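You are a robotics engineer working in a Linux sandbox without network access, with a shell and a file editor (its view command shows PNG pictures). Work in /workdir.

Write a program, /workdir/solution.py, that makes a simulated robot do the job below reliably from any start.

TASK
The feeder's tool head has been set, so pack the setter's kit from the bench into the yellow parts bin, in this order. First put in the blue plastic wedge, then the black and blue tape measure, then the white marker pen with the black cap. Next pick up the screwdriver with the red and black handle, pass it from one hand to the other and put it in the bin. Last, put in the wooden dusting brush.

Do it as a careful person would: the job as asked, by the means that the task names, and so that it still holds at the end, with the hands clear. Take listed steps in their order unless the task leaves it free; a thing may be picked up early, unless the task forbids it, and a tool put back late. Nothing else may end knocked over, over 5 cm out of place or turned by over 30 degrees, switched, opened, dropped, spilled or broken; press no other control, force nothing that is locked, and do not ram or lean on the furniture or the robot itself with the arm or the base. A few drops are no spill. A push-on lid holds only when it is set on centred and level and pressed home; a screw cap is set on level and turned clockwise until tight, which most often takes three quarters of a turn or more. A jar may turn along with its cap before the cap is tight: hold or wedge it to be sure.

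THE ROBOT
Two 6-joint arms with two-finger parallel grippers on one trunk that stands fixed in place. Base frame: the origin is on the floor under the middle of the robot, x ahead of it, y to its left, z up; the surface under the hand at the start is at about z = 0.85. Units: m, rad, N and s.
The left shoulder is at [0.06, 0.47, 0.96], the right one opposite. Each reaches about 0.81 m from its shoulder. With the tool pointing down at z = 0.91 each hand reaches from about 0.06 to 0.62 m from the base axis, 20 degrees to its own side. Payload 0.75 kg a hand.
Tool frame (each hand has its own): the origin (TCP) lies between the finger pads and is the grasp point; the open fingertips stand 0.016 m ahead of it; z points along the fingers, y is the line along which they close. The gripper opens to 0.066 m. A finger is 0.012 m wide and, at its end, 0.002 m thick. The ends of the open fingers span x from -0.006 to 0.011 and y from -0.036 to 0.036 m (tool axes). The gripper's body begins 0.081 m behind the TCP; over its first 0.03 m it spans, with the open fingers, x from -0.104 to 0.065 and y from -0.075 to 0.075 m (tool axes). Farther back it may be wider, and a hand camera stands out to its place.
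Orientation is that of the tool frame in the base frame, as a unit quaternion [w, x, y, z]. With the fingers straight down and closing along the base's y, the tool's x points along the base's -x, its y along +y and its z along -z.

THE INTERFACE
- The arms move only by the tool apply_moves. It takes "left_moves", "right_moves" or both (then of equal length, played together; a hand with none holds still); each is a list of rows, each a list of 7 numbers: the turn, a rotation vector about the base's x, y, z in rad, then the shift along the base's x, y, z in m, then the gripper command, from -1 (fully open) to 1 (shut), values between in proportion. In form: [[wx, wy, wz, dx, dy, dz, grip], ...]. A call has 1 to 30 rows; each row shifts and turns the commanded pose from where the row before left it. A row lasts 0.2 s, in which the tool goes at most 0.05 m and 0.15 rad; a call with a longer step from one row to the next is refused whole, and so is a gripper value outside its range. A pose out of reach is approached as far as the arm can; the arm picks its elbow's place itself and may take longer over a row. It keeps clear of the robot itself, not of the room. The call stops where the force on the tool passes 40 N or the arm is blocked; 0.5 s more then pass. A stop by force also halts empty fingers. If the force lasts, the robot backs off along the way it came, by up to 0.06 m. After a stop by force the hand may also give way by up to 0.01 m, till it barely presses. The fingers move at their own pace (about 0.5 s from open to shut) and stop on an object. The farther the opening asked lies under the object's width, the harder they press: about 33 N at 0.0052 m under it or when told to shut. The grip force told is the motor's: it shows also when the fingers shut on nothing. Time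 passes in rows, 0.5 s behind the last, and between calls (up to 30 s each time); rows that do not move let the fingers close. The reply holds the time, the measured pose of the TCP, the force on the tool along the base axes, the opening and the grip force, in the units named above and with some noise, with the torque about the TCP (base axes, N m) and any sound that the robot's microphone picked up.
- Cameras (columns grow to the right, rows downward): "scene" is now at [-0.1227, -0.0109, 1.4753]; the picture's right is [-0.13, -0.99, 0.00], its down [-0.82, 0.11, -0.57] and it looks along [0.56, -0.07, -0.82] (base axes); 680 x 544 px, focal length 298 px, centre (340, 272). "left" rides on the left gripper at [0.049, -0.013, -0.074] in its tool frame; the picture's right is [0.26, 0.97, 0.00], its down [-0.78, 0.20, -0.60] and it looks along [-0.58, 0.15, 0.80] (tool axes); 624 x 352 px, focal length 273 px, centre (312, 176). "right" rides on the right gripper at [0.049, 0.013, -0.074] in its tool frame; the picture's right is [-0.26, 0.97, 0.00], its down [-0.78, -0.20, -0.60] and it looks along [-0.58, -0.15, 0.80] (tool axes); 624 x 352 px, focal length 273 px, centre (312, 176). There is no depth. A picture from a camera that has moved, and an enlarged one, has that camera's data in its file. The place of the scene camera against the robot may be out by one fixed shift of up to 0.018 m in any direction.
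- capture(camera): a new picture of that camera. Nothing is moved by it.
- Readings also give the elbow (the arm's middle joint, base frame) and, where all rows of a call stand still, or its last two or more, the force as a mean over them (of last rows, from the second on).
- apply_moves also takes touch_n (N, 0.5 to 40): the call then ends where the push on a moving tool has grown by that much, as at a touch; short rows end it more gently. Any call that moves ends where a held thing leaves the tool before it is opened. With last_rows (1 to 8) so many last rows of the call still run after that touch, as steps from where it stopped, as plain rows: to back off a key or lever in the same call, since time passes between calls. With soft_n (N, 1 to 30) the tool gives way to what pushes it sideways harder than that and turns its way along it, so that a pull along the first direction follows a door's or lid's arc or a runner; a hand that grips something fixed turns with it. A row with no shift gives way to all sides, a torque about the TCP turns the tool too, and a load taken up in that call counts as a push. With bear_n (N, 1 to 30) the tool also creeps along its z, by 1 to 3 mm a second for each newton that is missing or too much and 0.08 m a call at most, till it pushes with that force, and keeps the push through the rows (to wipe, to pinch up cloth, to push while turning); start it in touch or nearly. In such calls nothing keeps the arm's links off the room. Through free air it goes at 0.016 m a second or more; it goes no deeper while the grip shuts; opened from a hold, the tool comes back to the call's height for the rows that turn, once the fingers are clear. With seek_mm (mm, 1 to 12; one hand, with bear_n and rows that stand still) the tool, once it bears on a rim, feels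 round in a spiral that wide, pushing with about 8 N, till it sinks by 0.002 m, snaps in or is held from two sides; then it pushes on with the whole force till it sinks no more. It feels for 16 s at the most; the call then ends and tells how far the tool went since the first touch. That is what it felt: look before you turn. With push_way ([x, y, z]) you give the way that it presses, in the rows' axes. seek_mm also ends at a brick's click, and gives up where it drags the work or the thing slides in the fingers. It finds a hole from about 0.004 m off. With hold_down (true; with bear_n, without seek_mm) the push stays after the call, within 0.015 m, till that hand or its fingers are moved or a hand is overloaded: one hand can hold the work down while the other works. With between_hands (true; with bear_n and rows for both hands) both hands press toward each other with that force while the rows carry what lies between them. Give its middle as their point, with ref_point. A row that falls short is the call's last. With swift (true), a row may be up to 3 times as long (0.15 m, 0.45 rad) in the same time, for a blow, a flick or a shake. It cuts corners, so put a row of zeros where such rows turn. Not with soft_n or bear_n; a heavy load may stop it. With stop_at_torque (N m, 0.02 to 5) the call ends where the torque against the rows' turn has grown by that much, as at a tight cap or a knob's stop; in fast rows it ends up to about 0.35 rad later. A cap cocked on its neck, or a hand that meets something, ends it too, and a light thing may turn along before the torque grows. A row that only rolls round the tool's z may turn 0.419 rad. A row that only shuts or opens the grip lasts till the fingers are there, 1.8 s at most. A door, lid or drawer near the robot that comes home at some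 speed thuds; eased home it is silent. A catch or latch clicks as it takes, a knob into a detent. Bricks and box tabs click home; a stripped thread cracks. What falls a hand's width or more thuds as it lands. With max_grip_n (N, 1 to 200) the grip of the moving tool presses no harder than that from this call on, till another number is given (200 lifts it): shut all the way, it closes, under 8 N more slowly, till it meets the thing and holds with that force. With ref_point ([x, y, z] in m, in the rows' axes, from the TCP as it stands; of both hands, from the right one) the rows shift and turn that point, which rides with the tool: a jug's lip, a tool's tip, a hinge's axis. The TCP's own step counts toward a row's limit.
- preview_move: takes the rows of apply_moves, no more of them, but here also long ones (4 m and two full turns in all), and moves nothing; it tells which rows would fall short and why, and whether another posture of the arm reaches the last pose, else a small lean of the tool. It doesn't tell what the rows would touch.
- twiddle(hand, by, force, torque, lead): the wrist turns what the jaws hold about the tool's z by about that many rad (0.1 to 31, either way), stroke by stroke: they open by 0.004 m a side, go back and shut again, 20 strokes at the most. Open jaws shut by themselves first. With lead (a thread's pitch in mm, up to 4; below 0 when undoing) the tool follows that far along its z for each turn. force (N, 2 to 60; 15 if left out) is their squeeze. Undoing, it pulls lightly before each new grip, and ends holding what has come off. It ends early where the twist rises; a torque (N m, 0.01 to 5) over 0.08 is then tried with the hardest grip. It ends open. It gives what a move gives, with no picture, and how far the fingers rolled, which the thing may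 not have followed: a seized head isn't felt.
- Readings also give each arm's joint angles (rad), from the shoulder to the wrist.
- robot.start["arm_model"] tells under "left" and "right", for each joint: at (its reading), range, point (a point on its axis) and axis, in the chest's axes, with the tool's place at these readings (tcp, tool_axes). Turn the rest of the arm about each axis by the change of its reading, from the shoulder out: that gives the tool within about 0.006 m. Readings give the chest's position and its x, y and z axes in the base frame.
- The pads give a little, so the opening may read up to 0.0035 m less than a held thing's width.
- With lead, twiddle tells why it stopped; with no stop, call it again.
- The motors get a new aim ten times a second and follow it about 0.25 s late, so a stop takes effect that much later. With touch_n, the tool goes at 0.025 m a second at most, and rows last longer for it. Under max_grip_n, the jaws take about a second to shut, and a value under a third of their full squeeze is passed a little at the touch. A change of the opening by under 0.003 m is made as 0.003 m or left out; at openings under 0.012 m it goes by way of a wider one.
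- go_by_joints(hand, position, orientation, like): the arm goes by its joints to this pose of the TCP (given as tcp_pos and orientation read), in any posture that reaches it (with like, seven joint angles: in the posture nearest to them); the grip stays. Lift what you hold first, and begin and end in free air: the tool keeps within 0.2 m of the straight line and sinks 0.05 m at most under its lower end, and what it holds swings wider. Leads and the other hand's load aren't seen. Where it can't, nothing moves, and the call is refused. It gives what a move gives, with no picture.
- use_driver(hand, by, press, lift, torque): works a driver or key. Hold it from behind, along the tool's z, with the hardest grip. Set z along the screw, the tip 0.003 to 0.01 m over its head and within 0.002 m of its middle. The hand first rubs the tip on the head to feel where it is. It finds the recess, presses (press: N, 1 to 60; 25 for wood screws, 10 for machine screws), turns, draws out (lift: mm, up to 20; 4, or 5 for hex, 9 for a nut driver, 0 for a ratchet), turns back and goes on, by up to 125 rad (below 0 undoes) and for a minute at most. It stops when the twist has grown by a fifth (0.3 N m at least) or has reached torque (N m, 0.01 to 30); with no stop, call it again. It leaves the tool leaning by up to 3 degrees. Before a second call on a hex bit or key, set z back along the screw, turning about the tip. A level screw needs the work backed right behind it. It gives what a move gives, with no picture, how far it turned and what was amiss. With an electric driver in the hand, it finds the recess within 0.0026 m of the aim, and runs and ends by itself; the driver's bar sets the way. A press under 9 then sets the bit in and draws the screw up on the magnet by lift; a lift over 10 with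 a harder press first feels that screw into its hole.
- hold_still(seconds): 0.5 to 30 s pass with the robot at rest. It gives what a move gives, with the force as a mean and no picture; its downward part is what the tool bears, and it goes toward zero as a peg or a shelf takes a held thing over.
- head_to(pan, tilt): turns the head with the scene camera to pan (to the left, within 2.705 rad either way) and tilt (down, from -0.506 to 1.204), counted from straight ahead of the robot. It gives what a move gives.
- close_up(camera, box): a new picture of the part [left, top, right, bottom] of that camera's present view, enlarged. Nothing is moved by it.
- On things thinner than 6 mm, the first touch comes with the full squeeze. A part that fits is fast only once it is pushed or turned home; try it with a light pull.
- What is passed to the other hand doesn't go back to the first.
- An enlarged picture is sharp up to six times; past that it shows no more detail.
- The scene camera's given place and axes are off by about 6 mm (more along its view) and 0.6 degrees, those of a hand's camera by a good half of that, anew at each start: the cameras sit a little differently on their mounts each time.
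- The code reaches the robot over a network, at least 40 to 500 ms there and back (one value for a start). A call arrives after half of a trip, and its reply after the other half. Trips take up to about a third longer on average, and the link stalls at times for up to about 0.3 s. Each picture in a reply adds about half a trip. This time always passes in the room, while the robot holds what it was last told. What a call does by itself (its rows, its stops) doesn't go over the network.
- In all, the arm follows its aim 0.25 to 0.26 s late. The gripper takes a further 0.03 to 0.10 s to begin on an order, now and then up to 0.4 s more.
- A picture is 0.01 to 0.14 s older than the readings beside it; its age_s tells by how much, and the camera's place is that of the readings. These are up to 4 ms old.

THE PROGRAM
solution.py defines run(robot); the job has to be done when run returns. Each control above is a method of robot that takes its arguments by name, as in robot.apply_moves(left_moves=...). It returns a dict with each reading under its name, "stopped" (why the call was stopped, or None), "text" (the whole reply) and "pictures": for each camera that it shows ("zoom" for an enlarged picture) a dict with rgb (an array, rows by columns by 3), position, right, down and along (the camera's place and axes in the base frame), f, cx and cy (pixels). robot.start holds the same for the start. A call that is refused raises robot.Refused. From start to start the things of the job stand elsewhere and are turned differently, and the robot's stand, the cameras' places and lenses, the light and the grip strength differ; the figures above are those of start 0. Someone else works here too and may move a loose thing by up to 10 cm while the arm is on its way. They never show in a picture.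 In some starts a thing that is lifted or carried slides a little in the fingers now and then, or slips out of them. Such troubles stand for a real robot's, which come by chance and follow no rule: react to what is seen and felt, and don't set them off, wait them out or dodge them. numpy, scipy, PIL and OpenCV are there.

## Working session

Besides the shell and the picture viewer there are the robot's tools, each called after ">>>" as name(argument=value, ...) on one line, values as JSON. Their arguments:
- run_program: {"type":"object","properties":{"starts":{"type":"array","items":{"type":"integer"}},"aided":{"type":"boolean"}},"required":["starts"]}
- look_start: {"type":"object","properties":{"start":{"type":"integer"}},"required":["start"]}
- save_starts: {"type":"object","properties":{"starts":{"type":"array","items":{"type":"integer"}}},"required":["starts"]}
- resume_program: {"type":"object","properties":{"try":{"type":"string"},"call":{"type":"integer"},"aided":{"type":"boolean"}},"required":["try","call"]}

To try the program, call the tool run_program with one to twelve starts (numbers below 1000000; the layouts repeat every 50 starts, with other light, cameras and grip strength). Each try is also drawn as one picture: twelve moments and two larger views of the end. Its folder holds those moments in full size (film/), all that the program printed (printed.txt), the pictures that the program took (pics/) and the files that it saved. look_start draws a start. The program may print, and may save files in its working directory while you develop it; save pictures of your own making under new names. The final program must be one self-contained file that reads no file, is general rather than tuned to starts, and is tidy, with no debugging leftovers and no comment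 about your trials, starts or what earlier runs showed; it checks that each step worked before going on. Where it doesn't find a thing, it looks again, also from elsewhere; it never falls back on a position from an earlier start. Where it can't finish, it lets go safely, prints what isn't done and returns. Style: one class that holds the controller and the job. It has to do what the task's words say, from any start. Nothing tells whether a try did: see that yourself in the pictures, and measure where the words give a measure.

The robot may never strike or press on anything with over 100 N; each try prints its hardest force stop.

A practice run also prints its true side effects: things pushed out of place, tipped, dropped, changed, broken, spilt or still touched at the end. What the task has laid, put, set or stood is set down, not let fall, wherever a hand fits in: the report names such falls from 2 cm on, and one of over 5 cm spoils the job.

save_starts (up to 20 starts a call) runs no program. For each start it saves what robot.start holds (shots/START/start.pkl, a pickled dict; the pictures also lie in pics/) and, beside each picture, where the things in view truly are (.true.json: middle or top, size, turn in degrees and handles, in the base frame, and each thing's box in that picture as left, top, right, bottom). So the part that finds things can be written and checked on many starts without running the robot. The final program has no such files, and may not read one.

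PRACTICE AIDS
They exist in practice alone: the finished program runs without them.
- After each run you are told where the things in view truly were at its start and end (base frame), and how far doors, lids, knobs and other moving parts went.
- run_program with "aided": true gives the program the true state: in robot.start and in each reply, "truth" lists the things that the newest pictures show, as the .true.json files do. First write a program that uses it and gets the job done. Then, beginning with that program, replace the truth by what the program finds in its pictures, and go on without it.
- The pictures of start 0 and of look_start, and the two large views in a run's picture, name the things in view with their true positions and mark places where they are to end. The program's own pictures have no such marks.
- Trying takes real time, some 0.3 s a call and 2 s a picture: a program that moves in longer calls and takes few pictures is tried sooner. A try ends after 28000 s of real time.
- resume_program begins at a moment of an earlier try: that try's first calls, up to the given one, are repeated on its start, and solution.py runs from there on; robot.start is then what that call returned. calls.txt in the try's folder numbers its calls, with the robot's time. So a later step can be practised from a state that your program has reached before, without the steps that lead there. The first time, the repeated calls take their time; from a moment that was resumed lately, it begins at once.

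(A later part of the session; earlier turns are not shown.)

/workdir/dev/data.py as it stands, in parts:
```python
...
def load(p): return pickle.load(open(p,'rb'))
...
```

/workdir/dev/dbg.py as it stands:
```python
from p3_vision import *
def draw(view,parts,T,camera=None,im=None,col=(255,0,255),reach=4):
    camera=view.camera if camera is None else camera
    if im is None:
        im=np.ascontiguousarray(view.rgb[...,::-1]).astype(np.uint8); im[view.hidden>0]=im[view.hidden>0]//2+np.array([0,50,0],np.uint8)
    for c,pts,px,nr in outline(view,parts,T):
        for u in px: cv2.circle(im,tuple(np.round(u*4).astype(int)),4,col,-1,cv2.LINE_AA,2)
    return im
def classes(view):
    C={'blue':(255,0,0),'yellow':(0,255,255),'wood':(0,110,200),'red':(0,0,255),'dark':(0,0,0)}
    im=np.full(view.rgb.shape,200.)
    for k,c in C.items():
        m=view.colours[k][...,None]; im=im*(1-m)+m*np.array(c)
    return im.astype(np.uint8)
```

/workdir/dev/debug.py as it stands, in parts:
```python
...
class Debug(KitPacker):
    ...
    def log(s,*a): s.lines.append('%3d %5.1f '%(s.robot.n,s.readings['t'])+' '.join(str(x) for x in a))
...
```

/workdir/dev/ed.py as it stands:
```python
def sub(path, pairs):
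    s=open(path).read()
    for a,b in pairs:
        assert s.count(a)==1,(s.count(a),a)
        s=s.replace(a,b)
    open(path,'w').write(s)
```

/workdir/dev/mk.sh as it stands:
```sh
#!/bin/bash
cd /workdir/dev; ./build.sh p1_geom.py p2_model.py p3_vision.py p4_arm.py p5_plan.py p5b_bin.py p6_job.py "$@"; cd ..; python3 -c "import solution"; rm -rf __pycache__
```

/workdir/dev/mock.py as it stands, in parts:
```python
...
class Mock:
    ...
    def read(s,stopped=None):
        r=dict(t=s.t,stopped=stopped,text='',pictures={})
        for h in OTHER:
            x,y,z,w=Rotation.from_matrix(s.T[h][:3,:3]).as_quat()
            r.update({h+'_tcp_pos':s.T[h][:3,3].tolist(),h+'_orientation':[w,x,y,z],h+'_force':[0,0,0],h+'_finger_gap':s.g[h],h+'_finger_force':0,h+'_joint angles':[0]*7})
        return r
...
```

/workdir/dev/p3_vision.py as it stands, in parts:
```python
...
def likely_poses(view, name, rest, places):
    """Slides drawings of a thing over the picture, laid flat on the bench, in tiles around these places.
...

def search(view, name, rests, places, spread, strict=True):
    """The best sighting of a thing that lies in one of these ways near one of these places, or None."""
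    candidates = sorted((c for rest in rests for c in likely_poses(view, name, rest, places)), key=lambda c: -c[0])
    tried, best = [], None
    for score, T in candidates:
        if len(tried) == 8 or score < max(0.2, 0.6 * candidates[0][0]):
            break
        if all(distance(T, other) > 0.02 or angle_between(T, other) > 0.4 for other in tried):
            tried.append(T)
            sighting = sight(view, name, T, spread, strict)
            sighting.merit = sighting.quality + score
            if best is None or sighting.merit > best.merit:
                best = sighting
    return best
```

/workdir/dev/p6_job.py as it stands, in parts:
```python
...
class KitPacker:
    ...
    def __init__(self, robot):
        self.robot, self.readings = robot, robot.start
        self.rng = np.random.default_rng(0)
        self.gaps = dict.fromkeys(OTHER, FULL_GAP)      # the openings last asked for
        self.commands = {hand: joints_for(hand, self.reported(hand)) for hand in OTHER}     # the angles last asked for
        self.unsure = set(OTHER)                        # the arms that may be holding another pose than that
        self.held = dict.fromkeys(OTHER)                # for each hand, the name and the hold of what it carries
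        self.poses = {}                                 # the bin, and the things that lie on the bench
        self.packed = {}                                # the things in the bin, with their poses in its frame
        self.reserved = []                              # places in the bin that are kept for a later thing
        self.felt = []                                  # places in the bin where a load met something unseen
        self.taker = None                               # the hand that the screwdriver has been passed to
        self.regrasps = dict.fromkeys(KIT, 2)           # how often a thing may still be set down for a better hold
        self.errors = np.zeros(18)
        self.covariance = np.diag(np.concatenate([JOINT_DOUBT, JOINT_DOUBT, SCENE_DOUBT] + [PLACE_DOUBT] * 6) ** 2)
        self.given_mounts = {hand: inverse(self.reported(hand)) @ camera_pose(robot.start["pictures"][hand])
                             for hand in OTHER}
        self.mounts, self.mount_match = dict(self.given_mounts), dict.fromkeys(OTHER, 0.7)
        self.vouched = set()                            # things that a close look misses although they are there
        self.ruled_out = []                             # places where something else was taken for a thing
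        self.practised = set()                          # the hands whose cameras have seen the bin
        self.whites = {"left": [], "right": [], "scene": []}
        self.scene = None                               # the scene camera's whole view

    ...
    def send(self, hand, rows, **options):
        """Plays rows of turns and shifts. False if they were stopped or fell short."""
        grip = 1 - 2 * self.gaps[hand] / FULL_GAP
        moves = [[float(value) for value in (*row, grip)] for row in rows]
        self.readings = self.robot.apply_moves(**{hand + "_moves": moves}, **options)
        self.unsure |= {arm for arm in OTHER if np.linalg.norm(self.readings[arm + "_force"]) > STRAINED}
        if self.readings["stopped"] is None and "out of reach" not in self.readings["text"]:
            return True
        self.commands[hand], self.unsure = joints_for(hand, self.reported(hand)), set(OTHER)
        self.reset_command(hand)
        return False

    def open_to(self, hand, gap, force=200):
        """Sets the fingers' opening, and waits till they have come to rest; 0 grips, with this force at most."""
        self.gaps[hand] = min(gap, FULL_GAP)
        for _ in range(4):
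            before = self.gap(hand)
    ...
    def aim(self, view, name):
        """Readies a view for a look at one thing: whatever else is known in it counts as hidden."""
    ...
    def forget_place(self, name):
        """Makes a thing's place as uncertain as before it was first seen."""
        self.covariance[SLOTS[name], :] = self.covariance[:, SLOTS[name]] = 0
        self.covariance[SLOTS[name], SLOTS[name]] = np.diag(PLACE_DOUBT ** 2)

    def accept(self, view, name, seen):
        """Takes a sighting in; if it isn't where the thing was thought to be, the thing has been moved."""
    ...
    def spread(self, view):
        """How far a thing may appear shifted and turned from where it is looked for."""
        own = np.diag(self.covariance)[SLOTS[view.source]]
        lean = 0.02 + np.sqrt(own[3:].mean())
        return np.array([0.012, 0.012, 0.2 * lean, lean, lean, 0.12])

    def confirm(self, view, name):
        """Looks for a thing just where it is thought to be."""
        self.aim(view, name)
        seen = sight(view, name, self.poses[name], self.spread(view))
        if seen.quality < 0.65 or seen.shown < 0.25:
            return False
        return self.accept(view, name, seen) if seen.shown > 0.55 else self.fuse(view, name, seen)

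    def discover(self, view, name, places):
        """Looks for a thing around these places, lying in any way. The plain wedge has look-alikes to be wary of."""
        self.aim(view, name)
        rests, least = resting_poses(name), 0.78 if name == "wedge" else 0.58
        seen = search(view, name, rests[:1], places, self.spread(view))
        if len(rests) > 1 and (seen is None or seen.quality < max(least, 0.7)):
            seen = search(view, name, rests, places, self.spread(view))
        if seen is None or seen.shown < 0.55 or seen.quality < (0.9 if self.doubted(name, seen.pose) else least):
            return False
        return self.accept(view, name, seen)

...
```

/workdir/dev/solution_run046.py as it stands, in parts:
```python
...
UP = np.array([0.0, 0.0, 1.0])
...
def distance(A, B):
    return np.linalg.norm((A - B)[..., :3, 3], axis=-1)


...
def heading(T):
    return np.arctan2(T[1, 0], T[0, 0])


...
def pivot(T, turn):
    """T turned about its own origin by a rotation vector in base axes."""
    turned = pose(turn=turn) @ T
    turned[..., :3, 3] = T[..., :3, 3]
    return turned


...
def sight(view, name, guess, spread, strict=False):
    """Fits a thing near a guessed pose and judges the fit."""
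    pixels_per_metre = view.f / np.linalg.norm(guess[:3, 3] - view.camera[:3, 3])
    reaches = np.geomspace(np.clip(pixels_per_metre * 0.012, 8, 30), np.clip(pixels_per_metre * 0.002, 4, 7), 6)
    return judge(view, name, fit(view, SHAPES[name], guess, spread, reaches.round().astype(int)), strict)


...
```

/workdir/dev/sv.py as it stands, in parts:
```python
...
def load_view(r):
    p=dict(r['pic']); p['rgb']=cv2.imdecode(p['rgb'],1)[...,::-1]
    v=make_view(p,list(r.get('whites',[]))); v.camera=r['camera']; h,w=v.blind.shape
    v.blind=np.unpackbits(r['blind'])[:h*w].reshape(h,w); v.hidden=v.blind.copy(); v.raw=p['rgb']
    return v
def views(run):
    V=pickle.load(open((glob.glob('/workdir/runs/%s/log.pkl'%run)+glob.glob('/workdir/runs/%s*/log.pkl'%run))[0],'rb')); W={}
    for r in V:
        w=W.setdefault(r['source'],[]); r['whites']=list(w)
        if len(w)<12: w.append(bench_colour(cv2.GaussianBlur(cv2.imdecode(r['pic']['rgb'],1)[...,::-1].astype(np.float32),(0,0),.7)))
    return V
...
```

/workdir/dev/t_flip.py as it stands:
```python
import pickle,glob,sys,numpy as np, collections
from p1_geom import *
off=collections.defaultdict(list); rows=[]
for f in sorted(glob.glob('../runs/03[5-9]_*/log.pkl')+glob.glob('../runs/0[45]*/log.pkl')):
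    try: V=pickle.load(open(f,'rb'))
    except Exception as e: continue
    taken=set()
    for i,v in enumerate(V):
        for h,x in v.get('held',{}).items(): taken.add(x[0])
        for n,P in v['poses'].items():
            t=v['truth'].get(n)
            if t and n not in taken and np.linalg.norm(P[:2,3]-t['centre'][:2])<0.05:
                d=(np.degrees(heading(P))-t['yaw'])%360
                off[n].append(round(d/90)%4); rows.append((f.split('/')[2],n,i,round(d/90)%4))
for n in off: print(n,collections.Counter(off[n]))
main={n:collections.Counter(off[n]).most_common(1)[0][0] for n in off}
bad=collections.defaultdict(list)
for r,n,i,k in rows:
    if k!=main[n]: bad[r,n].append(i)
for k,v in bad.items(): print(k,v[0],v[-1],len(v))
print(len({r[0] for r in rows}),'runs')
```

```bash
cd /workdir/dev; cat > t_flip2.py <<'EOF'
import glob,sys,pickle
from sv import *
out=[]
runs=sorted({f.split('/')[2] for f in glob.glob('../runs/04[4-9]_*/log.pkl')+glob.glob('../runs/05*/log.pkl')})
for run in runs[int(sys.argv[1])::2]:
    V=views(run); taken=set()
    for i,r in enumerate(V[:40]):
        for h,x in r.get('held',{}).items(): taken.add(x[0])
        v=None
        for n in ('bin','wedge'):
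            S=[s for s in r['seen'] if s[0]==n]; t=r['truth'].get(n)
            if not S or not t or n in taken: continue
            s=S[0] if n in r['poses'] else max(S,key=lambda s:s[4])
            G=s[2]
            if np.linalg.norm(G[:2,3]-t['centre'][:2])>0.04 or s[5]<0.25: continue
            v=v or load_view(r); v.camera=s[1]; h,w=v.blind.shape; v.hidden=np.unpackbits(s[6])[:h*w].reshape(h,w)
            if abs((np.degrees(heading(G))-t['yaw']+180)%360-180)>90: G=pivot(G,np.pi*UP)
            lean=0.03 if r['source']=='scene' else 0.04
            sp=np.array([0.012,0.012,0.2*lean,lean,lean,0.12])
            a=sight(v,n,G,sp); b=sight(v,n,pivot(G,np.pi*UP),sp)
            out.append((run,i,n,r['source'],a.quality,b.quality,a.shown,b.shown,t['yaw'],float(distance(v.camera,G))))
pickle.dump(out,open('/tmp/flip%s.pkl'%sys.argv[1],'wb'))
EOF
(OMP_NUM_THREADS=1 python3 t_flip2.py 0 & OMP_NUM_THREADS=1 python3 t_flip2.py 1; wait) 2>&1 | tail -5
cat > /tmp/an.py <<'EOF'
import pickle,numpy as np
R=pickle.load(open('/tmp/flip0.pkl','rb'))+pickle.load(open('/tmp/flip1.pkl','rb'))
for n in('bin','wedge'):
  for kind in('first','scene','hand'):
    X=[r for r in R if r[2]==n and {'first':r[1]==0,'scene':r[3]=='scene' and r[1]>0,'hand':r[3]!='scene'}[kind] and r[6]>.55]
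    if not X: continue
    d=np.array([r[4]-r[5] for r in X])
    print(n,kind,len(X),'diff pct',np.round(np.percentile(d,[0,1,5,25,50,75]),2),'right q',np.round(np.percentile([r[4] for r in X],[1,5,25,50]),2),'flip q',np.round(np.percentile([r[5] for r in X],[25,50,75,95,100]),2))
    for r in sorted(X,key=lambda r:r[4]-r[5])[:5]: print('    ',r[:4],np.round(r[4:],2))
EOF
python3 /tmp/an.py
```

```text
bin first 43 diff pct [0.01 0.02 0.07 0.09 0.12 0.15] right q [0.78 0.82 0.92 0.95] flip q [0.79 0.82 0.85 0.9  0.9 ]
     ('044_start159', 0, 'bin', 'scene') [  0.78   0.77   1.     1.   102.     0.83]
     ('050_start259', 0, 'bin', 'scene') [  0.83   0.81   1.     1.   102.     0.85]
     ('050_start232', 0, 'bin', 'scene') [ 0.91  0.84  1.    1.   19.    0.93]
     ('049_start217', 0, 'bin', 'scene') [ 0.92  0.85  1.    1.   12.    0.85]
     ('049_start220', 0, 'bin', 'scene') [  0.95   0.88   1.     1.   122.     0.87]
bin scene 527 diff pct [-0.07 -0.    0.03  0.08  0.12  0.17] right q [0.66 0.7  0.85 0.91] flip q [0.73 0.78 0.82 0.89 0.99]
     ('045_start176', 1, 'bin', 'scene') [ 0.68  0.75  0.98  0.96 30.    0.74]
     ('045_start176', 37, 'bin', 'scene') [ 0.68  0.73  1.    1.   30.    0.74]
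     ('049_start209', 30, 'bin', 'scene') [  0.79   0.82   0.67   0.64 102.     0.86]
     ('049_start217', 1, 'bin', 'scene') [ 0.95  0.97  0.77  0.71 12.    0.85]
     ('050_start259', 26, 'bin', 'scene') [  0.81   0.82   0.93   0.9  102.     0.84]
bin hand 465 diff pct [-0.39 -0.24  0.    0.2   0.27  0.33] right q [0.31 0.6  0.92 0.97] flip q [0.59 0.67 0.73 0.88 1.  ]
     ('047_start47', 3, 'bin', 'left') [  0.45   0.85   0.74   0.76 -85.     0.28]
     ('048_start47', 3, 'bin', 'left') [  0.45   0.84   0.76   0.76 -85.     0.28]
     ('048_start147', 4, 'bin', 'left') [  0.7    0.96   0.76   0.8  -85.     0.27]
     ('044_start161', 3, 'bin', 'left') [ 0.57  0.82  0.84  0.77 -7.    0.28]
     ('045_start173', 4, 'bin', 'left') [  0.41   0.66   0.82   0.89 -88.     0.28]
wedge scene 46 diff pct [0.12 0.14 0.27 0.43 0.44 0.45] right q [0.95 0.98 0.98 1.  ] flip q [0.53 0.55 0.57 0.73 0.88]
     ('049_start236', 1, 'wedge', 'scene') [ 1.    0.88  1.    1.   17.    0.91]
     ('045_start175', 1, 'wedge', 'scene') [ 1.    0.84  1.    1.   34.    0.84]
     ('045_start179', 1, 'wedge', 'scene') [1.   0.74 0.88 0.87 9.   0.88]
     ('049_start200', 1, 'wedge', 'scene') [1.   0.72 1.   1.   5.   0.84]
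     ('045_start180', 1, 'wedge', 'scene') [0.93 0.6  1.   1.   7.   0.85]
wedge hand 131 diff pct [-0.68 -0.03  0.01  0.23  0.37  0.43] right q [0.   0.85 1.   1.  ] flip q [0.56 0.62 0.73 0.96 1.  ]
     ('045_start171', 3, 'wedge', 'left') [  0.     0.68   0.85   0.92 146.     0.44]
     ('048_start147', 3, 'wedge', 'left') [   0.49    0.53    1.      1.   -136.      0.35]
     ('045_start172', 5, 'wedge', 'left') [   0.98    1.      1.      1.   -149.      0.32]
     ('045_start173', 3, 'wedge', 'left') [   0.      0.      0.95    0.78 -106.      0.4 ]
     ('045_start173', 4, 'wedge', 'left') [   0.      0.      0.71    0.55 -106.      0.4 ]
```

```bash
cd /workdir/dev; cat > /tmp/e.py <<'EOF'
from ed import sub
sub('p3_vision.py',[
('''def search(view, name, rests, places, spread, strict=True):
    """The best sighting of a thing that lies in one of these ways near one of these places, or None."""
    candidates = sorted((c for rest in rests for c in likely_poses(view, name, rest, places)), key=lambda c: -c[0])
''','''def search(view, name, rests, places, spread, way):
    """The best sighting of a thing that lies in one of these ways near one of these places, or None.

    Unless way is zero, the thing's x points more along it than against it.
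    """
    candidates = [(score, T) for rest in rests for score, T in likely_poses(view, name, rest, places)]
    candidates = sorted(((score, T) for score, T in candidates if T[:3, 0] @ way >= 0), key=lambda pair: -pair[0])
'''),
("sighting = sight(view, name, T, spread, strict)\n            sighting.merit","sighting = sight(view, name, T, spread, strict=True)\n            sighting.merit"),
])
sub('p6_job.py',[
('''        self.ruled_out = []  ''','''        self.surety = {"bin": 0.0, "wedge": 0.0}        # how much better these have fitted than turned end for end
        self.ruled_out = []  '''),
('''        """Looks for a thing just where it is thought to be."""
        self.aim(view, name)
        seen = sight(view, name, self.poses[name], self.spread(view))
''','''        """Looks for a thing just where it is thought to be; while its ends may be mixed up, both ways round."""
        self.aim(view, name)
        seen = sight(view, name, self.poses[name], self.spread(view))
        if self.surety.get(name, 1) < 1 and seen.shown > 0.55:
            turned = sight(view, name, pivot(self.poses[name], np.pi * UP), self.spread(view))
            self.surety[name] += (seen.quality - turned.quality) * (max(seen.quality, turned.quality) > 0.88)
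            if self.surety[name] < -0.1:
                self.surety[name], self.poses[name], seen = -self.surety[name], turned.guess, turned
'''),
('''        seen = search(view, name, rests[:1], places, self.spread(view))
        if len(rests) > 1 and (seen is None or seen.quality < max(least, 0.7)):
            seen = search(view, name, rests, places, self.spread(view))
''','''        way = self.poses[name][:3, 0] if name in self.surety and name in self.poses else np.zeros(3)
        seen = search(view, name, rests[:1], places, self.spread(view), way)
        if len(rests) > 1 and (seen is None or seen.quality < max(least, 0.7)):
            seen = search(view, name, rests, places, self.spread(view), way)
'''),
('''            return False
        return self.accept(view, name, seen)

    def doubted''','''            return False
        if name in self.surety and name not in self.poses:
            self.surety[name] = 0.0
        return self.accept(view, name, seen)

    def doubted'''),
])
EOF
PYTHONPATH=. python3 /tmp/e.py; grep -n "search(" *.py | grep -v "^t_\|^old\|^sol\|^e[0-9]\|^x[0-9]\|_049"; sed -n '/def confirm/,/def doubted/p' p6_job.py
```

```text
layouts.py:5:    s=int(re.search(r'start(\d+)',f).group(1))%50
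p3_vision.py:257:def search(view, name, rests, places, spread, way):
p6_job.py:345:        seen = search(view, name, rests[:1], places, self.spread(view), way)
p6_job.py:347:            seen = search(view, name, rests, places, self.spread(view), way)
    def confirm(self, view, name):
        """Looks for a thing just where it is thought to be; while its ends may be mixed up, both ways round."""
        self.aim(view, name)
        seen = sight(view, name, self.poses[name], self.spread(view))
        if self.surety.get(name, 1) < 1 and seen.shown > 0.55:
            turned = sight(view, name, pivot(self.poses[name], np.pi * UP), self.spread(view))
            self.surety[name] += (seen.quality - turned.quality) * (max(seen.quality, turned.quality) > 0.88)
            if self.surety[name] < -0.1:
                self.surety[name], self.poses[name], seen = -self.surety[name], turned.guess, turned
        if seen.quality < 0.65 or seen.shown < 0.25:
            return False
        return self.accept(view, name, seen) if seen.shown > 0.55 else self.fuse(view, name, seen)

    def discover(self, view, name, places):
        """Looks for a thing around these places, lying in any way. The plain wedge has look-alikes to be wary of."""
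        self.aim(view, name)
        rests, least = resting_poses(name), 0.78 if name == "wedge" else 0.58
        way = self.poses[name][:3, 0] if name in self.surety and name in self.poses else np.zeros(3)
        seen = search(view, name, rests[:1], places, self.spread(view), way)
        if len(rests) > 1 and (seen is None or seen.quality < max(least, 0.7)):
            seen = search(view, name, rests, places, self.spread(view), way)
        if seen is None or seen.shown < 0.55 or seen.quality < (0.9 if self.doubted(name, seen.pose) else least):
            return False
        if name in self.surety and name not in self.poses:
            self.surety[name] = 0.0
        return self.accept(view, name, seen)

    def doubted(self, name, P):
```

```bash
cd /workdir/dev; cat > /tmp/e.py <<'EOF'
from ed import sub
sub('p6_job.py',[
('''turned.guess, turned
''','''turned.guess, turned
                self.forget_place(name)
'''),
])
EOF
PYTHONPATH=. python3 /tmp/e.py
cat > /tmp/an.py <<'EOF'
import pickle,numpy as np,collections
R=pickle.load(open('/tmp/flip0.pkl','rb'))+pickle.load(open('/tmp/flip1.pkl','rb'))
for n in ('bin','wedge'):
  G=collections.defaultdict(list)
  for r in R:
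    if r[2]==n: G[r[0]].append(r)
  for start in (1,-1):
    res=[]
    for run,X in G.items():
        sign,s,lastwrong,trace=start,0,0,[]
        for r in X[1:]:
            if s<1 and r[6]>.55:
                s+=sign*(r[4]-r[5])*(max(r[4],r[5])>.88)
                if s<-.1: s,sign=-s,-sign
            if sign<0: lastwrong=r[1]
            trace.append(round(sign*s,2))
        res.append((lastwrong,run,trace[:9]))
    print(n,start,collections.Counter(r[0] for r in res))
    for r in sorted(res)[-3:]: print('   ',r[0],r[1],[float(x) for x in r[2]])
EOF
python3 /tmp/an.py
```

```text
bin 1 Counter({0: 47})
    0 050_start296 [0.17, 0.4, 0.63, 0.91, 1.21, 1.21, 1.21, 1.21, 1.21]
    0 050_start297 [0.19, 0.19, 0.45, 0.45, 0.64, 0.65, 0.65, 0.74, 0.74]
    0 050_start320 [0.13, 0.2, 0.6, 0.6, 0.6, 0.68, 0.76, 0.76, 0.97]
bin -1 Counter({0: 34, 2: 4, 1: 3, 3: 3, 5: 2, 4: 1})
    4 049_start214 [0.08, 0.08, 0.08, 0.46, 0.46, 0.77, 1.08, 1.08, 1.08]
    5 044_start163 [0.08, 0.08, 0.08, 0.08, 0.18, 0.47, 0.82, 1.0, 1.0]
    5 050_start213 [0.05, 0.05, 0.05, 0.05, 0.19, 0.46, 0.77, 1.0, 1.0]
wedge 1 Counter({0: 47})
    0 050_start296 [0.4, 0.86]
    0 050_start297 [0.0, 0.0, 0.28, 0.61]
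    0 050_start320 [0.42, 0.9]
wedge -1 Counter({0: 28, 3: 7, 4: 5, 5: 4, 7: 1, 8: 1, 17: 1})
    7 047_start46 [0.06, 0.17, 0.42]
    8 045_start172 [0.03, 0.3, 0.61, 0.92]
    17 048_start47 [-0.0, -0.0, -0.0, -0.0]
```

```bash
cd /workdir/dev; ./mk.sh debug.py
```

```text
(no output)
```

>>> run_program(starts=[227,301,303,304,305,306,307,308,310,312,315,316], aided=true)

```text
start 227: the program ran to its end; ended at 901 s after 574 calls; force stops 0; side effects: cross screwdriver was let fall 4 cm into its place; picture: runs/051_start227/film.png
truly, at the start (base frame, m): pile wedge middle [0.434, 0.116, 0.861], turned 84.0 degrees; parts bin middle [0.527, -0.09, 0.912], turned -68.0 degrees; tape measure middle [0.307, -0.352, 0.883], turned -76.0 degrees; marker pen middle [0.33, 0.373, 0.859], turned 96.0 degrees; cross screwdriver middle [0.505, -0.332, 0.865], turned 85.0 degrees; dusting brush middle [0.581, 0.293, 0.873], turned 79.0 degrees
truly, at the end (base frame, m): pile wedge middle [0.479, -0.106, 0.865], turned -26.0 degrees; parts bin middle [0.527, -0.09, 0.912], turned -68.0 degrees; tape measure middle [0.584, -0.098, 0.87], turned 107.0 degrees; marker pen middle [0.469, -0.107, 0.875], turned 138.0 degrees; cross screwdriver middle [0.501, -0.093, 0.885], turned 50.0 degrees; dusting brush middle [0.538, -0.076, 0.904], turned -116.0 degrees
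truly, parts that move: right separator foot knob turns from 0 (shut) to 180 (open) degrees: 0 at the start, 0 to 0 on the way, 0 at the end; spray bottle trigger turns from 0 (shut) to 20 (open) degrees: -0 at the start, -0 to -0 on the way, -0 at the end
packed 5 pick 15 lost 2 setdown 5 stop: 3 cpu 125

start 301: the program ran to its end; ended at 499 s after 308 calls; force stops 0; side effects: none; picture: runs/051_start301/film.png
truly, at the start (base frame, m): pile wedge middle [0.502, 0.203, 0.861], turned 148.0 degrees; parts bin middle [0.372, -0.045, 0.912], turned -114.0 degrees; tape measure middle [0.462, -0.229, 0.883], turned 69.0 degrees; marker pen middle [0.382, 0.424, 0.859], turned -127.0 degrees; cross screwdriver middle [0.383, -0.373, 0.865], turned 23.0 degrees; dusting brush middle [0.51, 0.315, 0.873], turned 160.0 degrees; pile ticket middle [0.53, -0.25, 0.85], its own corners [[0.49, -0.188, 0.85], [0.494, -0.315, 0.85], [0.57, -0.312, 0.851], [0.566, -0.185, 0.85]], 100% lying open
truly, at the end (base frame, m): pile wedge middle [0.346, -0.024, 0.865], turned 157.0 degrees; parts bin middle [0.373, -0.045, 0.912], turned -114.0 degrees; tape measure middle [0.454, -0.049, 0.887], turned 65.0 degrees; marker pen middle [0.418, -0.061, 0.864], turned -97.0 degrees; cross screwdriver middle [0.372, -0.048, 0.879], turned -38.0 degrees; dusting brush middle [0.337, -0.065, 0.877], turned -22.0 degrees; pile ticket middle [0.53, -0.4, 0.85], its own corners [[0.495, -0.335, 0.85], [0.489, -0.462, 0.85], [0.565, -0.466, 0.85], [0.571, -0.339, 0.851]], 100% lying open; ticket pad middle [0.55, -0.57, 0.855], turned -86.0 degrees
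truly, parts that move: right separator foot knob turns from 0 (shut) to 180 (open) degrees: 0 at the start, 0 to 0 on the way, 0 at the end
packed 5 pick 5 lost 0 setdown 0 stop: 0 cpu 57

start 303: the program ran to its end; ended at 554 s after 309 calls; force stops 0; side effects: none; picture: runs/051_start303/film.png
truly, at the start (base frame, m): pile wedge middle [0.461, 0.193, 0.861], turned 12.0 degrees; parts bin middle [0.562, -0.006, 0.912], turned -107.0 degrees; tape measure middle [0.349, -0.178, 0.883], turned 138.0 degrees; marker pen middle [0.471, 0.29, 0.859], turned -28.0 degrees; cross screwdriver middle [0.5, -0.435, 0.865], turned 83.0 degrees; dusting brush middle [0.633, 0.207, 0.873], turned 79.0 degrees
truly, at the end (base frame, m): pile wedge middle [0.536, 0.003, 0.865], turned -142.0 degrees; parts bin middle [0.559, -0.005, 0.912], turned -107.0 degrees; tape measure middle [0.499, 0.041, 0.887], turned 34.0 degrees; marker pen middle [0.543, -0.008, 0.877], turned 41.0 degrees; cross screwdriver middle [0.538, 0.008, 0.889], turned 17.0 degrees; dusting brush middle [0.596, -0.03, 0.877], turned -155.0 degrees
packed 5 pick 5 lost 0 setdown 0 stop: 0 cpu 63

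start 304: the program ran to its end; ended at 552 s after 312 calls; force stops 0; side effects: none; picture: runs/051_start304/film.png
truly, at the start (base frame, m): pile wedge middle [0.409, 0.164, 0.861], turned -13.0 degrees; parts bin middle [0.422, -0.002, 0.912], turned 88.0 degrees; tape measure middle [0.372, -0.145, 0.883], turned -40.0 degrees; marker pen middle [0.394, 0.271, 0.859], turned -15.0 degrees; cross screwdriver middle [0.37, -0.398, 0.865], turned 36.0 degrees; dusting brush middle [0.561, 0.181, 0.873], turned -178.0 degrees; pile ticket middle [0.53, -0.3, 0.85], its own corners [[0.49, -0.238, 0.85], [0.494, -0.365, 0.85], [0.57, -0.362, 0.851], [0.566, -0.235, 0.85]], 100% lying open
truly, at the end (base frame, m): pile wedge middle [0.386, 0.009, 0.865], turned 177.0 degrees; parts bin middle [0.422, -0.002, 0.912], turned 88.0 degrees; tape measure middle [0.467, 0.027, 0.873], turned 94.0 degrees; marker pen middle [0.418, 0.0, 0.872], turned -72.0 degrees; cross screwdriver middle [0.415, -0.032, 0.878], turned -28.0 degrees; dusting brush middle [0.407, 0.006, 0.903], turned 136.0 degrees; pile ticket middle [0.53, -0.45, 0.85], its own corners [[0.495, -0.385, 0.85], [0.489, -0.511, 0.85], [0.565, -0.515, 0.85], [0.571, -0.389, 0.851]], 100% lying open; wiping cloth middle [0.567, 0.548, 0.851], its own corners [[0.461, 0.668, 0.851], [0.464, 0.431, 0.851], [0.665, 0.431, 0.851], [0.662, 0.668, 0.851]], 100% lying open; pile ticket middle [0.53, -0.3, 0.85], its own corners [[0.49, -0.238, 0.85], [0.494, -0.365, 0.85], [0.57, -0.362, 0.851], [0.566, -0.235, 0.85]], 100% lying open; ticket pad middle [0.55, -0.62, 0.855], turned -86.0 degrees
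packed 5 pick 5 lost 0 setdown 0 stop: 0 cpu 57

start 305: the program ran to its end; ended at 717 s after 446 calls; force stops 0; side effects: none; picture: runs/051_start305/film.png
truly, at the start (base frame, m): pile wedge middle [0.559, 0.401, 0.861], turned 109.0 degrees; parts bin middle [0.525, 0.027, 0.912], turned 68.0 degrees; tape measure middle [0.303, -0.287, 0.883], turned -43.0 degrees; marker pen middle [0.446, 0.284, 0.859], turned -124.0 degrees; cross screwdriver middle [0.457, -0.138, 0.865], turned 179.0 degrees; dusting brush middle [0.592, 0.223, 0.873], turned 133.0 degrees; pile ticket middle [0.58, -0.4, 0.85], its own corners [[0.545, -0.335, 0.85], [0.539, -0.461, 0.85], [0.615, -0.465, 0.85], [0.621, -0.339, 0.851]], 100% lying open; ticket pad middle [0.6, -0.57, 0.855], turned -86.0 degrees
truly, at the end (base frame, m): pile wedge middle [0.507, 0.045, 0.865], turned 158.0 degrees; parts bin middle [0.525, 0.027, 0.912], turned 68.0 degrees; tape measure middle [0.559, -0.024, 0.873], turned 75.0 degrees; marker pen middle [0.526, 0.089, 0.864], turned -20.0 degrees; cross screwdriver middle [0.534, 0.039, 0.873], turned -21.0 degrees; dusting brush middle [0.557, 0.021, 0.903], turned -160.0 degrees
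truly, parts that move: spray bottle trigger turns from 0 (shut) to 20 (open) degrees: -0 at the start, -0 to -0 on the way, -0 at the end
packed 5 pick 11 lost 2 setdown 1 stop: 4 cpu 96

start 306: the program ran to its end; ended at 463 s after 308 calls; force stops 0; side effects: none; picture: runs/051_start306/film.png
truly, at the start (base frame, m): pile wedge middle [0.384, 0.344, 0.861], turned -172.0 degrees; parts bin middle [0.462, 0.009, 0.912], turned -177.0 degrees; tape measure middle [0.412, -0.29, 0.883], turned -142.0 degrees; marker pen middle [0.335, 0.197, 0.859], turned -76.0 degrees; cross screwdriver middle [0.41, -0.376, 0.865], turned -176.0 degrees; dusting brush middle [0.567, 0.23, 0.873], turned -69.0 degrees
truly, at the end (base frame, m): pile wedge middle [0.442, 0.041, 0.865], turned 87.0 degrees; parts bin middle [0.462, 0.009, 0.912], turned -177.0 degrees; tape measure middle [0.485, -0.056, 0.887], turned 92.0 degrees; marker pen middle [0.465, -0.009, 0.867], turned -142.0 degrees; cross screwdriver middle [0.447, 0.009, 0.882], turned -87.0 degrees; dusting brush middle [0.484, 0.048, 0.889], turned 83.0 degrees
packed 5 pick 5 lost 0 setdown 0 stop: 0 cpu 56

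start 307: the program ran to its end; ended at 474 s after 305 calls; force stops 0; side effects: none; picture: runs/051_start307/film.png
truly, at the start (base frame, m): pile wedge middle [0.429, 0.382, 0.861], turned -155.0 degrees; parts bin middle [0.472, 0.067, 0.912], turned -94.0 degrees; tape measure middle [0.361, -0.273, 0.883], turned -4.0 degrees; marker pen middle [0.381, 0.276, 0.859], turned 17.0 degrees; cross screwdriver middle [0.483, -0.424, 0.865], turned 69.0 degrees; dusting brush middle [0.586, 0.23, 0.873], turned 88.0 degrees; pile ticket middle [0.58, -0.45, 0.85], its own corners [[0.545, -0.385, 0.85], [0.539, -0.511, 0.85], [0.615, -0.515, 0.85], [0.621, -0.389, 0.851]], 100% lying open; pile ticket middle [0.58, -0.3, 0.85], its own corners [[0.54, -0.238, 0.85], [0.544, -0.365, 0.85], [0.62, -0.362, 0.851], [0.616, -0.235, 0.85]], 100% lying open
truly, at the end (base frame, m): pile wedge middle [0.438, 0.061, 0.865], turned 178.0 degrees; parts bin middle [0.472, 0.069, 0.912], turned -94.0 degrees; tape measure middle [0.428, 0.096, 0.883], turned -72.0 degrees; marker pen middle [0.537, 0.065, 0.862], turned 60.0 degrees; cross screwdriver middle [0.467, 0.054, 0.871], turned -157.0 degrees; dusting brush middle [0.432, 0.023, 0.894], turned 176.0 degrees
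packed 5 pick 5 lost 0 setdown 0 stop: 0 cpu 55

start 308: the program ran to its end; ended at 534 s after 374 calls; force stops 0; side effects: none; picture: runs/051_start308/film.png
truly, at the start (base frame, m): pile wedge middle [0.455, 0.242, 0.861], turned -91.0 degrees; parts bin middle [0.412, -0.069, 0.912], turned 9.0 degrees; tape measure middle [0.386, -0.429, 0.883], turned -53.0 degrees; marker pen middle [0.352, 0.302, 0.859], turned -95.0 degrees; cross screwdriver middle [0.495, -0.363, 0.865], turned 97.0 degrees; dusting brush middle [0.576, 0.178, 0.873], turned 109.0 degrees
truly, at the end (base frame, m): pile wedge middle [0.392, -0.035, 0.865], turned -52.0 degrees; parts bin middle [0.412, -0.069, 0.912], turned 9.0 degrees; tape measure middle [0.4, -0.16, 0.887], turned 19.0 degrees; cross screwdriver middle [0.419, -0.069, 0.885], turned -63.0 degrees; dusting brush middle [0.412, -0.102, 0.898], turned 143.0 degrees
packed 5 pick 7 lost 0 setdown 1 stop: 0 cpu 74

start 310: the program ran to its end; ended at 552 s after 359 calls; force stops 0; side effects: none; picture: runs/051_start310/film.png
truly, at the start (base frame, m): pile wedge middle [0.529, 0.116, 0.861], turned 173.0 degrees; parts bin middle [0.311, -0.026, 0.912], turned -153.0 degrees; tape measure middle [0.241, -0.385, 0.883], turned 104.0 degrees; marker pen middle [0.336, 0.287, 0.859], turned -156.0 degrees; cross screwdriver middle [0.452, -0.363, 0.865], turned 93.0 degrees; dusting brush middle [0.54, 0.294, 0.873], turned 79.0 degrees
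truly, at the end (base frame, m): pile wedge middle [0.288, -0.002, 0.865], turned -63.0 degrees; parts bin middle [0.312, -0.027, 0.912], turned -153.0 degrees; tape measure middle [0.33, -0.121, 0.887], turned 32.0 degrees; marker pen middle [0.273, 0.045, 0.869], turned 48.0 degrees; cross screwdriver middle [0.332, -0.003, 0.875], turned -46.0 degrees; dusting brush middle [0.314, -0.021, 0.896], turned -30.0 degrees; pile ticket middle [0.53, -0.5, 0.85], its own corners [[0.495, -0.435, 0.85], [0.489, -0.561, 0.85], [0.565, -0.565, 0.85], [0.571, -0.439, 0.851]], 100% lying open; pile ticket middle [0.53, -0.35, 0.85], its own corners [[0.49, -0.288, 0.85], [0.494, -0.415, 0.85], [0.57, -0.412, 0.851], [0.566, -0.285, 0.85]], 100% lying open; wiping cloth middle [0.567, 0.498, 0.851], its own corners [[0.461, 0.618, 0.851], [0.464, 0.381, 0.851], [0.665, 0.381, 0.851], [0.662, 0.618, 0.851]], 100% lying open
packed 5 pick 7 lost 2 setdown 0 stop: 2 cpu 72

start 312: the program ran to its end; ended at 583 s after 366 calls; force stops 0; side effects: none; picture: runs/051_start312/film.png
truly, at the start (base frame, m): pile wedge middle [0.417, 0.222, 0.861], turned -178.0 degrees; parts bin middle [0.416, 0.077, 0.912], turned 88.0 degrees; tape measure middle [0.4, -0.117, 0.883], turned -177.0 degrees; marker pen middle [0.356, 0.458, 0.859], turned 49.0 degrees; cross screwdriver middle [0.43, -0.239, 0.865], turned -143.0 degrees; dusting brush middle [0.577, 0.399, 0.873], turned 77.0 degrees; pile ticket middle [0.58, -0.4, 0.85], its own corners [[0.545, -0.335, 0.85], [0.539, -0.461, 0.85], [0.615, -0.465, 0.85], [0.621, -0.339, 0.851]], 100% lying open; ticket pad middle [0.6, -0.57, 0.855], turned -86.0 degrees
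truly, at the end (base frame, m): pile wedge middle [0.374, 0.068, 0.865], turned -2.0 degrees; parts bin middle [0.416, 0.077, 0.912], turned 88.0 degrees; tape measure middle [0.475, 0.064, 0.881], turned 88.0 degrees; marker pen middle [0.334, 0.076, 0.87], turned 108.0 degrees; cross screwdriver middle [0.41, 0.104, 0.877], turned 13.0 degrees; dusting brush middle [0.408, 0.073, 0.898], turned 50.0 degrees
truly, parts that move: spray bottle trigger turns from 0 (shut) to 20 (open) degrees: -0 at the start, -0 to -0 on the way, -0 at the end
packed 5 pick 7 lost 0 setdown 1 stop: 1 cpu 79

start 315: the program ran to its end; ended at 577 s after 308 calls; force stops 0; side effects: none; picture: runs/051_start315/film.png
truly, at the start (base frame, m): pile wedge middle [0.457, 0.324, 0.861], turned -77.0 degrees; parts bin middle [0.461, 0.035, 0.912], turned 14.0 degrees; tape measure middle [0.274, -0.376, 0.883], turned -68.0 degrees; marker pen middle [0.265, 0.287, 0.859], turned -86.0 degrees; cross screwdriver middle [0.419, -0.265, 0.865], turned 63.0 degrees; dusting brush middle [0.535, 0.301, 0.873], turned -97.0 degrees; pile ticket middle [0.53, -0.45, 0.85], its own corners [[0.495, -0.385, 0.85], [0.489, -0.511, 0.85], [0.565, -0.515, 0.85], [0.571, -0.389, 0.851]], 100% lying open; pile ticket middle [0.53, -0.3, 0.85], its own corners [[0.49, -0.238, 0.85], [0.494, -0.365, 0.85], [0.57, -0.362, 0.851], [0.566, -0.235, 0.85]], 100% lying open; ticket pad middle [0.55, -0.62, 0.855], turned -86.0 degrees
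truly, at the end (base frame, m): pile wedge middle [0.459, 0.06, 0.865], turned -120.0 degrees; parts bin middle [0.461, 0.035, 0.912], turned 14.0 degrees; tape measure middle [0.509, -0.033, 0.887], turned 40.0 degrees; marker pen middle [0.434, 0.08, 0.863], turned -119.0 degrees; cross screwdriver middle [0.458, 0.037, 0.881], turned -101.0 degrees; dusting brush middle [0.478, 0.003, 0.895], turned -128.0 degrees; pile ticket middle [0.53, -0.45, 0.85], its own corners [[0.495, -0.385, 0.85], [0.489, -0.511, 0.85], [0.565, -0.515, 0.85], [0.571, -0.389, 0.851]], 100% lying open; wiping cloth middle [0.567, 0.548, 0.851], its own corners [[0.461, 0.668, 0.851], [0.464, 0.431, 0.851], [0.665, 0.431, 0.851], [0.662, 0.668, 0.851]], 100% lying open
packed 5 pick 5 lost 0 setdown 0 stop: 0 cpu 55

start 316: the program ran to its end; ended at 458 s after 311 calls; force stops 0; side effects: none; picture: runs/051_start316/film.png
truly, at the start (base frame, m): pile wedge middle [0.507, 0.225, 0.861], turned 79.0 degrees; parts bin middle [0.374, 0.059, 0.912], turned 179.0 degrees; tape measure middle [0.436, -0.19, 0.883], turned -83.0 degrees; marker pen middle [0.375, 0.341, 0.859], turned 149.0 degrees; cross screwdriver middle [0.381, -0.413, 0.865], turned -158.0 degrees; dusting brush middle [0.59, 0.215, 0.873], turned -72.0 degrees
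truly, at the end (base frame, m): pile wedge middle [0.383, 0.078, 0.865], turned -129.0 degrees; parts bin middle [0.374, 0.06, 0.912], turned 180.0 degrees; tape measure middle [0.396, -0.006, 0.887], turned -97.0 degrees; marker pen middle [0.375, 0.128, 0.863], turned -149.0 degrees; cross screwdriver middle [0.339, 0.065, 0.878], turned -110.0 degrees; dusting brush middle [0.389, 0.077, 0.891], turned 56.0 degrees
packed 5 pick 5 lost 0 setdown 0 stop: 0 cpu 59
```

```bash
cd /workdir/runs/051_start227; grep -E "PICK|LOST|SETDOWN|stop:|RELEASE|PLAN place|PLAN pass|INSPECT|TRAVEL|FIND|^.{10}ease|REJECT" log.txt | cut -c1-150 | sed -n 1,150p
```

```text
  8   9.5 PICK wedge edge 0.266
 29  71.5 ease right [1 2 4] [ 0.3 -0.  -0.1] F [17.9, 23.8, -4.7]
 39  84.8 PICK wedge edge 0.262
 47 105.1   fuse wedge q1.00 sh1.00 REJECT err [36 46] 1.0
 47 105.1 PICK wedge edge 0.262
 59 126.5 ease right [ 0  0 -1] [0. 0. 0.] F [-12.2, -17.2, 2.1]
 63 130.7 PLAN place right c45 fall 34 [  0 -18] [45.4 -6.2 13.9] z 903 tilt 38.7
 64 130.7 PLAN SETDOWN right right [0.385 0.074 0.87 ] c 1
 72 143.0 ease right [0 0 0] [ 0.1 -0.1  0.2] F [-10.3, -13.1, 2.2]
 72 143.0 RELEASE wedge lowest -4 middle 5 balance 5
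 77 149.5 PICK wedge edge 0.262
 91 166.3 ease right [0 0 0] [0.1 0.  0.2] F [-7.9, -11.2, 1.9]
 95 170.5 PLAN place right c45 fall 36 [  9 -25] [-89.5  13.1  -0.2] z 898 tilt 0.3
 96 170.5 PLAN SETDOWN right right [ 0.394 -0.244  0.871] c 1
105 186.2 ease right [0 0 1] [ 0.  -0.   0.3] F [-12.5, -5.8, 0.1]
105 186.2 RELEASE wedge lowest -2 middle 7 balance 7
110 193.4 PICK wedge edge 0.262
123 207.8 ease right [-1  0 -1] [-0.1  0.2  0. ] F [0.5, 0.3, 5.9]
126 211.1    stop: stopped in row 3 (right hand): the held thing left the tool; the commanded pose is now the
127 213.3    stop: stopped (right hand): the held thing left the tool; the commanded pose is now the measured
128 215.2 LOST right
132 221.2 PICK wedge edge 0.262
147 242.8 ease right [ 0 -1 -1] [-0.3  0.1 -0.3] F [-1.9, -2.0, 4.5]
151 247.2 PLAN place right c31 fall 25 [ -1 -42] [ 48.6 -13.8  -0.2] z 897 tilt 12.6
154 252.6 PLAN place right c32 fall 25 [ -3 -40] [ 49.  -14.4   0.1] z 897 tilt 13.7
169 268.1 ease right [1 0 4] [-0.1 -0.1 -0.1] F [-20.3, -18.7, -1.1]
171 268.1 RELEASE wedge lowest 0 middle 27 balance 33
184 298.4 INSPECT wedge True wed[ 5 -8  0] | fell -4 tilt 0
184 298.4 PICK tape edge 0.262
198 320.2 ease right [0 0 0] [-0.1 -0.3 -0.2] F [1.8, 0.2, 7.5]
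202 324.6 PLAN place right c30 fall 16 [29 69] [-181.5   -0.1  -32.4] z 905 tilt 33.5
205 332.6 PLAN place right c30 fall 16 [29 68] [-181.    -0.2  -34. ] z 906 tilt 35.7
220 348.9 ease right [2 1 5] [ 0.5 -0.3 -0.4] F [-20.5, -17.8, 1.1]
222 348.9 RELEASE tape lowest 4 middle 22 balance 22
236 378.7 INSPECT tape True wed[ 6 -8  0] tap[ 0 -8  3] | fell 22 tilt 90
236 378.7 PICK marker edge 0.262
260 426.1 ease left [-1  0  0] [-0.2 -0.2 -0.2] F [1.7, -2.1, 6.9]
263 429.3    stop: stopped in row 3 (left hand): the held thing left the tool; the commanded pose is now the 
264 432.2 LOST left
268 437.5 PICK marker edge 0.258
281 456.1 ease left [1 0 2] [ 0.  -0.3  0.2] F [1.7, 0.5, 6.8]
286 461.2 PLAN place left c75 fall 45 [-10 -90] [ -7.2 -43.4  30.6] z 946 tilt 53.4
287 461.2 PLAN SETDOWN left right [0.392 0.085 0.869] c 0
295 475.4 ease left [-1  1 -1] [0.1 0.1 0. ] F [3.5, -3.5, 5.7]
295 475.4 RELEASE marker lowest -4 middle -4 balance -4
300 481.7 PICK marker edge 0.258
315 506.5 ease right [ 0 -1 -1] [-0.3  0.2  0. ] F [-15.2, -23.6, 0.3]
319 510.8 PLAN place right c12 fall 12 [ -4 -62] [-150.     9.2   -3. ] z 884 tilt 4.8
323 516.9 PLAN place right c13 fall 13 [ -5 -61] [-148.5   10.8   -2.3] z 884 tilt 4.8
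337 531.7 ease right [2 0 1] [ 0.4 -0.4 -0.1] F [-14.6, -12.9, 0.3]
339 531.7 RELEASE marker lowest 1 middle 15 balance 15
353 567.3 INSPECT marker True wed[ 2 -3  0] tap[-3 -4  3] mar[-2 -3  1] | fell 1 tilt 10
353 567.3 PICK screwdriver edge 0.258
367 589.5 ease right [-1  0  0] [ 0.1  0.  -0.1] F [3.9, 1.3, 6.2]
372 595.7 PLAN pass [0.436 0.128 0.93 ] giver at -16 taker at -73
386 619.2 ease left [0 0 1] [ 0.1 -0.2  0.1] F [-11.8, 7.8, 2.3]
393 631.4 PLAN place left c95 fall 52 [-12 -28] [125.   40.3 -45.2] z 972 tilt 50.0
396 638.3 PLAN place left c79 fall 46 [-13 -34] [125.7  36.3 -51.7] z 962 tilt 50.8
409 652.9 ease left [-3 -3 46] [-4.3 -4.6 -2.3] F [-14.0, 23.5, 0.8]
416 658.9 PLAN place left c104 fall 55 [-33 -32] [112.8  42.7 -39. ] z 979 tilt 42.4
419 662.5 PLAN place left c104 fall 55 [-33 -32] [112.2  42.7 -38.9] z 979 tilt 42.5
433 677.8 ease left [-1 -2 11] [-1.1 -1.6 -0.7] F [4.1, -6.7, 7.8]
436 678.8 RELEASE screwdriver lowest 0 middle 58 balance 83
451 710.3 INSPECT screwdriver True wed[ 1 -5  1] tap[-2 -4  3] mar[-2 -5 -2] scr[-2  2  9] | fell 44 tilt 156
451 710.3 PICK brush edge 0.258
458 732.8 PICK brush edge 0.258
471 749.0 ease left [ 0  1 -1] [ 0.2 -0.2  0. ] F [-17.5, 5.7, -2.7]
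475 753.3 PLAN place left c159 fall 74 [ -1 -62] [-160.5   35.7   -8.7] z 959 tilt 45.0
476 753.3 PLAN SETDOWN left right [0.378 0.043 0.891] c 1
484 770.6 ease left [ 0  0 -1] [ 0.2  0.1 -0. ] F [14.1, -18.8, 0.2]
484 770.6 RELEASE brush lowest -4 middle 2 balance 2
489 777.1 PICK brush edge 0.258
504 801.6 ease right [-1  0 -2] [-0.3  0.1  0.2] F [4.5, 5.3, 6.4]
509 806.7 PLAN place right c44 fall 37 [5 8] [-50.1  -5.7  21.4] z 929 tilt 24.5
510 806.7 PLAN SETDOWN right right [ 0.373 -0.242  0.894] c 1
518 821.6 ease right [ 0 -1  0] [ 0.   0.1 -0.1] F [3.2, 1.0, 6.2]
518 821.6 RELEASE brush lowest -3 middle 2 balance 2
523 828.1 PICK brush edge 0.254
536 844.6 ease right [0 0 0] [0.  0.  0.1] F [3.2, 2.1, 7.4]
540 848.8 PLAN place right c38 fall 35 [-8 17] [-48.5   3.2  13.9] z 924 tilt 23.7
543 852.6 PLAN place right c36 fall 35 [-8 17] [-48.9   2.8  15. ] z 924 tilt 24.0
559 869.2 ease right [ 0 -1  1] [-0.1 -0.4 -0. ] F [5.8, 6.5, 10.7]
561 869.2 RELEASE brush lowest 24 middle 36 balance 36
574 901.0 INSPECT brush True wed[ 0 -5  1] tap[-4 -3  3] mar[-2 -3 -3] scr[1 1 6] bru[-2 -3  1] | fell 2 tilt 20
```

```bash
cd /workdir/dev; python3 t_flip.py | grep -v brush | tail -8; cd /workdir/runs/051_start305; grep -E "PICK|LOST|SETDOWN|stop:|RELEASE|PLAN pass|TRAVEL|FIND|REJECT" log.txt | cut -c1-150
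```

```text
('045_start173', 'bin') 4 5 2
('045_start176', 'bin') 28 29 2
('049_start202', 'bin') 26 36 11
('050_start213', 'bin') 5 5 1
('050_start227', 'bin') 5 74 70
('050_start232', 'tape') 3 33 31
('050_start232', 'bin') 4 4 1
79 runs
  8   6.5 PICK wedge edge 0.262
 35  64.5    stop: stopped in row 2 (left hand): the held thing left the tool; the commanded pose is now the 
 36  67.2 LOST left
 40  73.0 PICK wedge edge 0.258
 78 120.2 RELEASE wedge lowest 0 middle 27 balance 32
 92 156.7 PICK tape edge 0.258
119 204.7    stop: stopped in row 3 (right hand): the held thing left the tool; the commanded pose is now the
120 207.5 LOST right
124 211.9 PICK tape edge 0.254
146 244.3 PLAN SETDOWN right left [ 0.344 -0.046  0.903] c 4
154 259.6 RELEASE tape lowest -2 middle 13 balance 13
159 265.6 PICK tape edge 0.254
199 314.6 RELEASE tape lowest 1 middle 17 balance 17
213 348.2 PICK marker edge 0.254
250 394.7 RELEASE marker lowest 3 middle 16 balance 16
264 431.1 PICK screwdriver edge 0.254
283 457.6 PLAN pass [ 0.456 -0.148  0.925] giver at -16 taker at -63
284 457.6    stop: stopped in row 4 (right hand): the held thing left the tool; the commanded pose is now the
285 465.3 TRAVEL right False [ 12  12 105]
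289 470.5 PICK screwdriver edge 0.254
295 486.4 PICK screwdriver edge 0.254
314 513.3 PLAN pass [ 0.452 -0.146  0.925] giver at -15 taker at -61
356 574.1 RELEASE screwdriver lowest -3 middle 10 balance 19
370 609.6 PICK brush edge 0.254
389 634.2    stop: stopped in row 6 (left hand): the held thing left the tool; the commanded pose is now the 
390 637.4 TRAVEL left False [ 76 200 -31]
394 642.6 PICK brush edge 0.254
433 687.9 RELEASE brush lowest 8 middle 34 balance 34
```

```bash
cd /workdir/dev; cat > t_scr.py <<'EOF'
import glob,re
rows=[]
for f in sorted(glob.glob('../runs/04[4-9]_*/log.txt')+glob.glob('../runs/05*/log.txt')):
    L=open(f).read().splitlines(); last=None; plans=[]; rel=[]; fell=None
    for l in L:
        m=re.search(r'PLAN hold (\w+) screwdriver c(\d+) fall (-?\d+)',l)
        if m: last=(m[1][0],int(m[2]),int(m[3]))
        if 'PLAN pass' in l: plans.append(last)
        m=re.search(r'RELEASE screwdriver lowest (-?\d+) middle (-?\d+)',l)
        if m: rel.append((int(m[1]),int(m[2])))
        m=re.search(r'INSPECT screwdriver.*fell (-?\d+)',l)
        if m: fell=int(m[1])
    if plans: rows.append((max(p[2] for p in plans),f.split('/')[2],plans,rel,fell))
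for r in sorted(rows)[-22:]: print(*r)
print(len(rows))
EOF
python3 t_scr.py
```

```text
29 049_start235 [('l', 38, 29)] [(-10, 25)] 19
31 044_start170 [('l', 47, 31)] [(-2, 36)] 42
33 045_start181 [('l', 42, 33)] [(-4, 31)] 34
33 049_start220 [('l', 54, 33)] [(-3, -2), (-3, -2), (-11, 48)] 45
34 050_start270 [('l', 54, 34)] [(-11, 31)] 28
34 050_start320 [('l', 56, 34)] [(2, 33)] 34
36 049_start214 [('l', 53, 36)] [(1, 36)] 26
37 044_start164 [('l', 60, 37)] [(5, 44)] 30
37 050_start264 [('l', 51, 37)] [(-8, 32)] 20
42 044_start159 [('l', 77, 42)] [(-3, 42)] 33
42 050_start213 [('l', 69, 42)] [(-18, 34)] 22
43 044_start177 [('l', 82, 43)] [(-6, 41)] 20
43 049_start209 [('l', 82, 43)] [(-6, 43)] 39
44 044_start163 [('l', 85, 44)] [(-10, 41)] 41
45 050_start259 [('l', 80, 45)] [(0, 40)] 23
46 051_start227 [('l', 89, 46)] [(0, 58)] 44
47 044_start174 [('l', 93, 47)] [(-14, 40)] 32
48 049_start224 [('l', 96, 48)] [(3, 51)] 41
48 050_start274 [('l', 95, 48)] [(-5, 48)] 38
52 050_start227 [('l', 112, 52)] [(-4, 52)] 49
57 044_start182 [('l', 114, 57)] [(1, 48)] 29
57 050_start232 [('l', 124, 57)] [(0, 55)] 35
56
```

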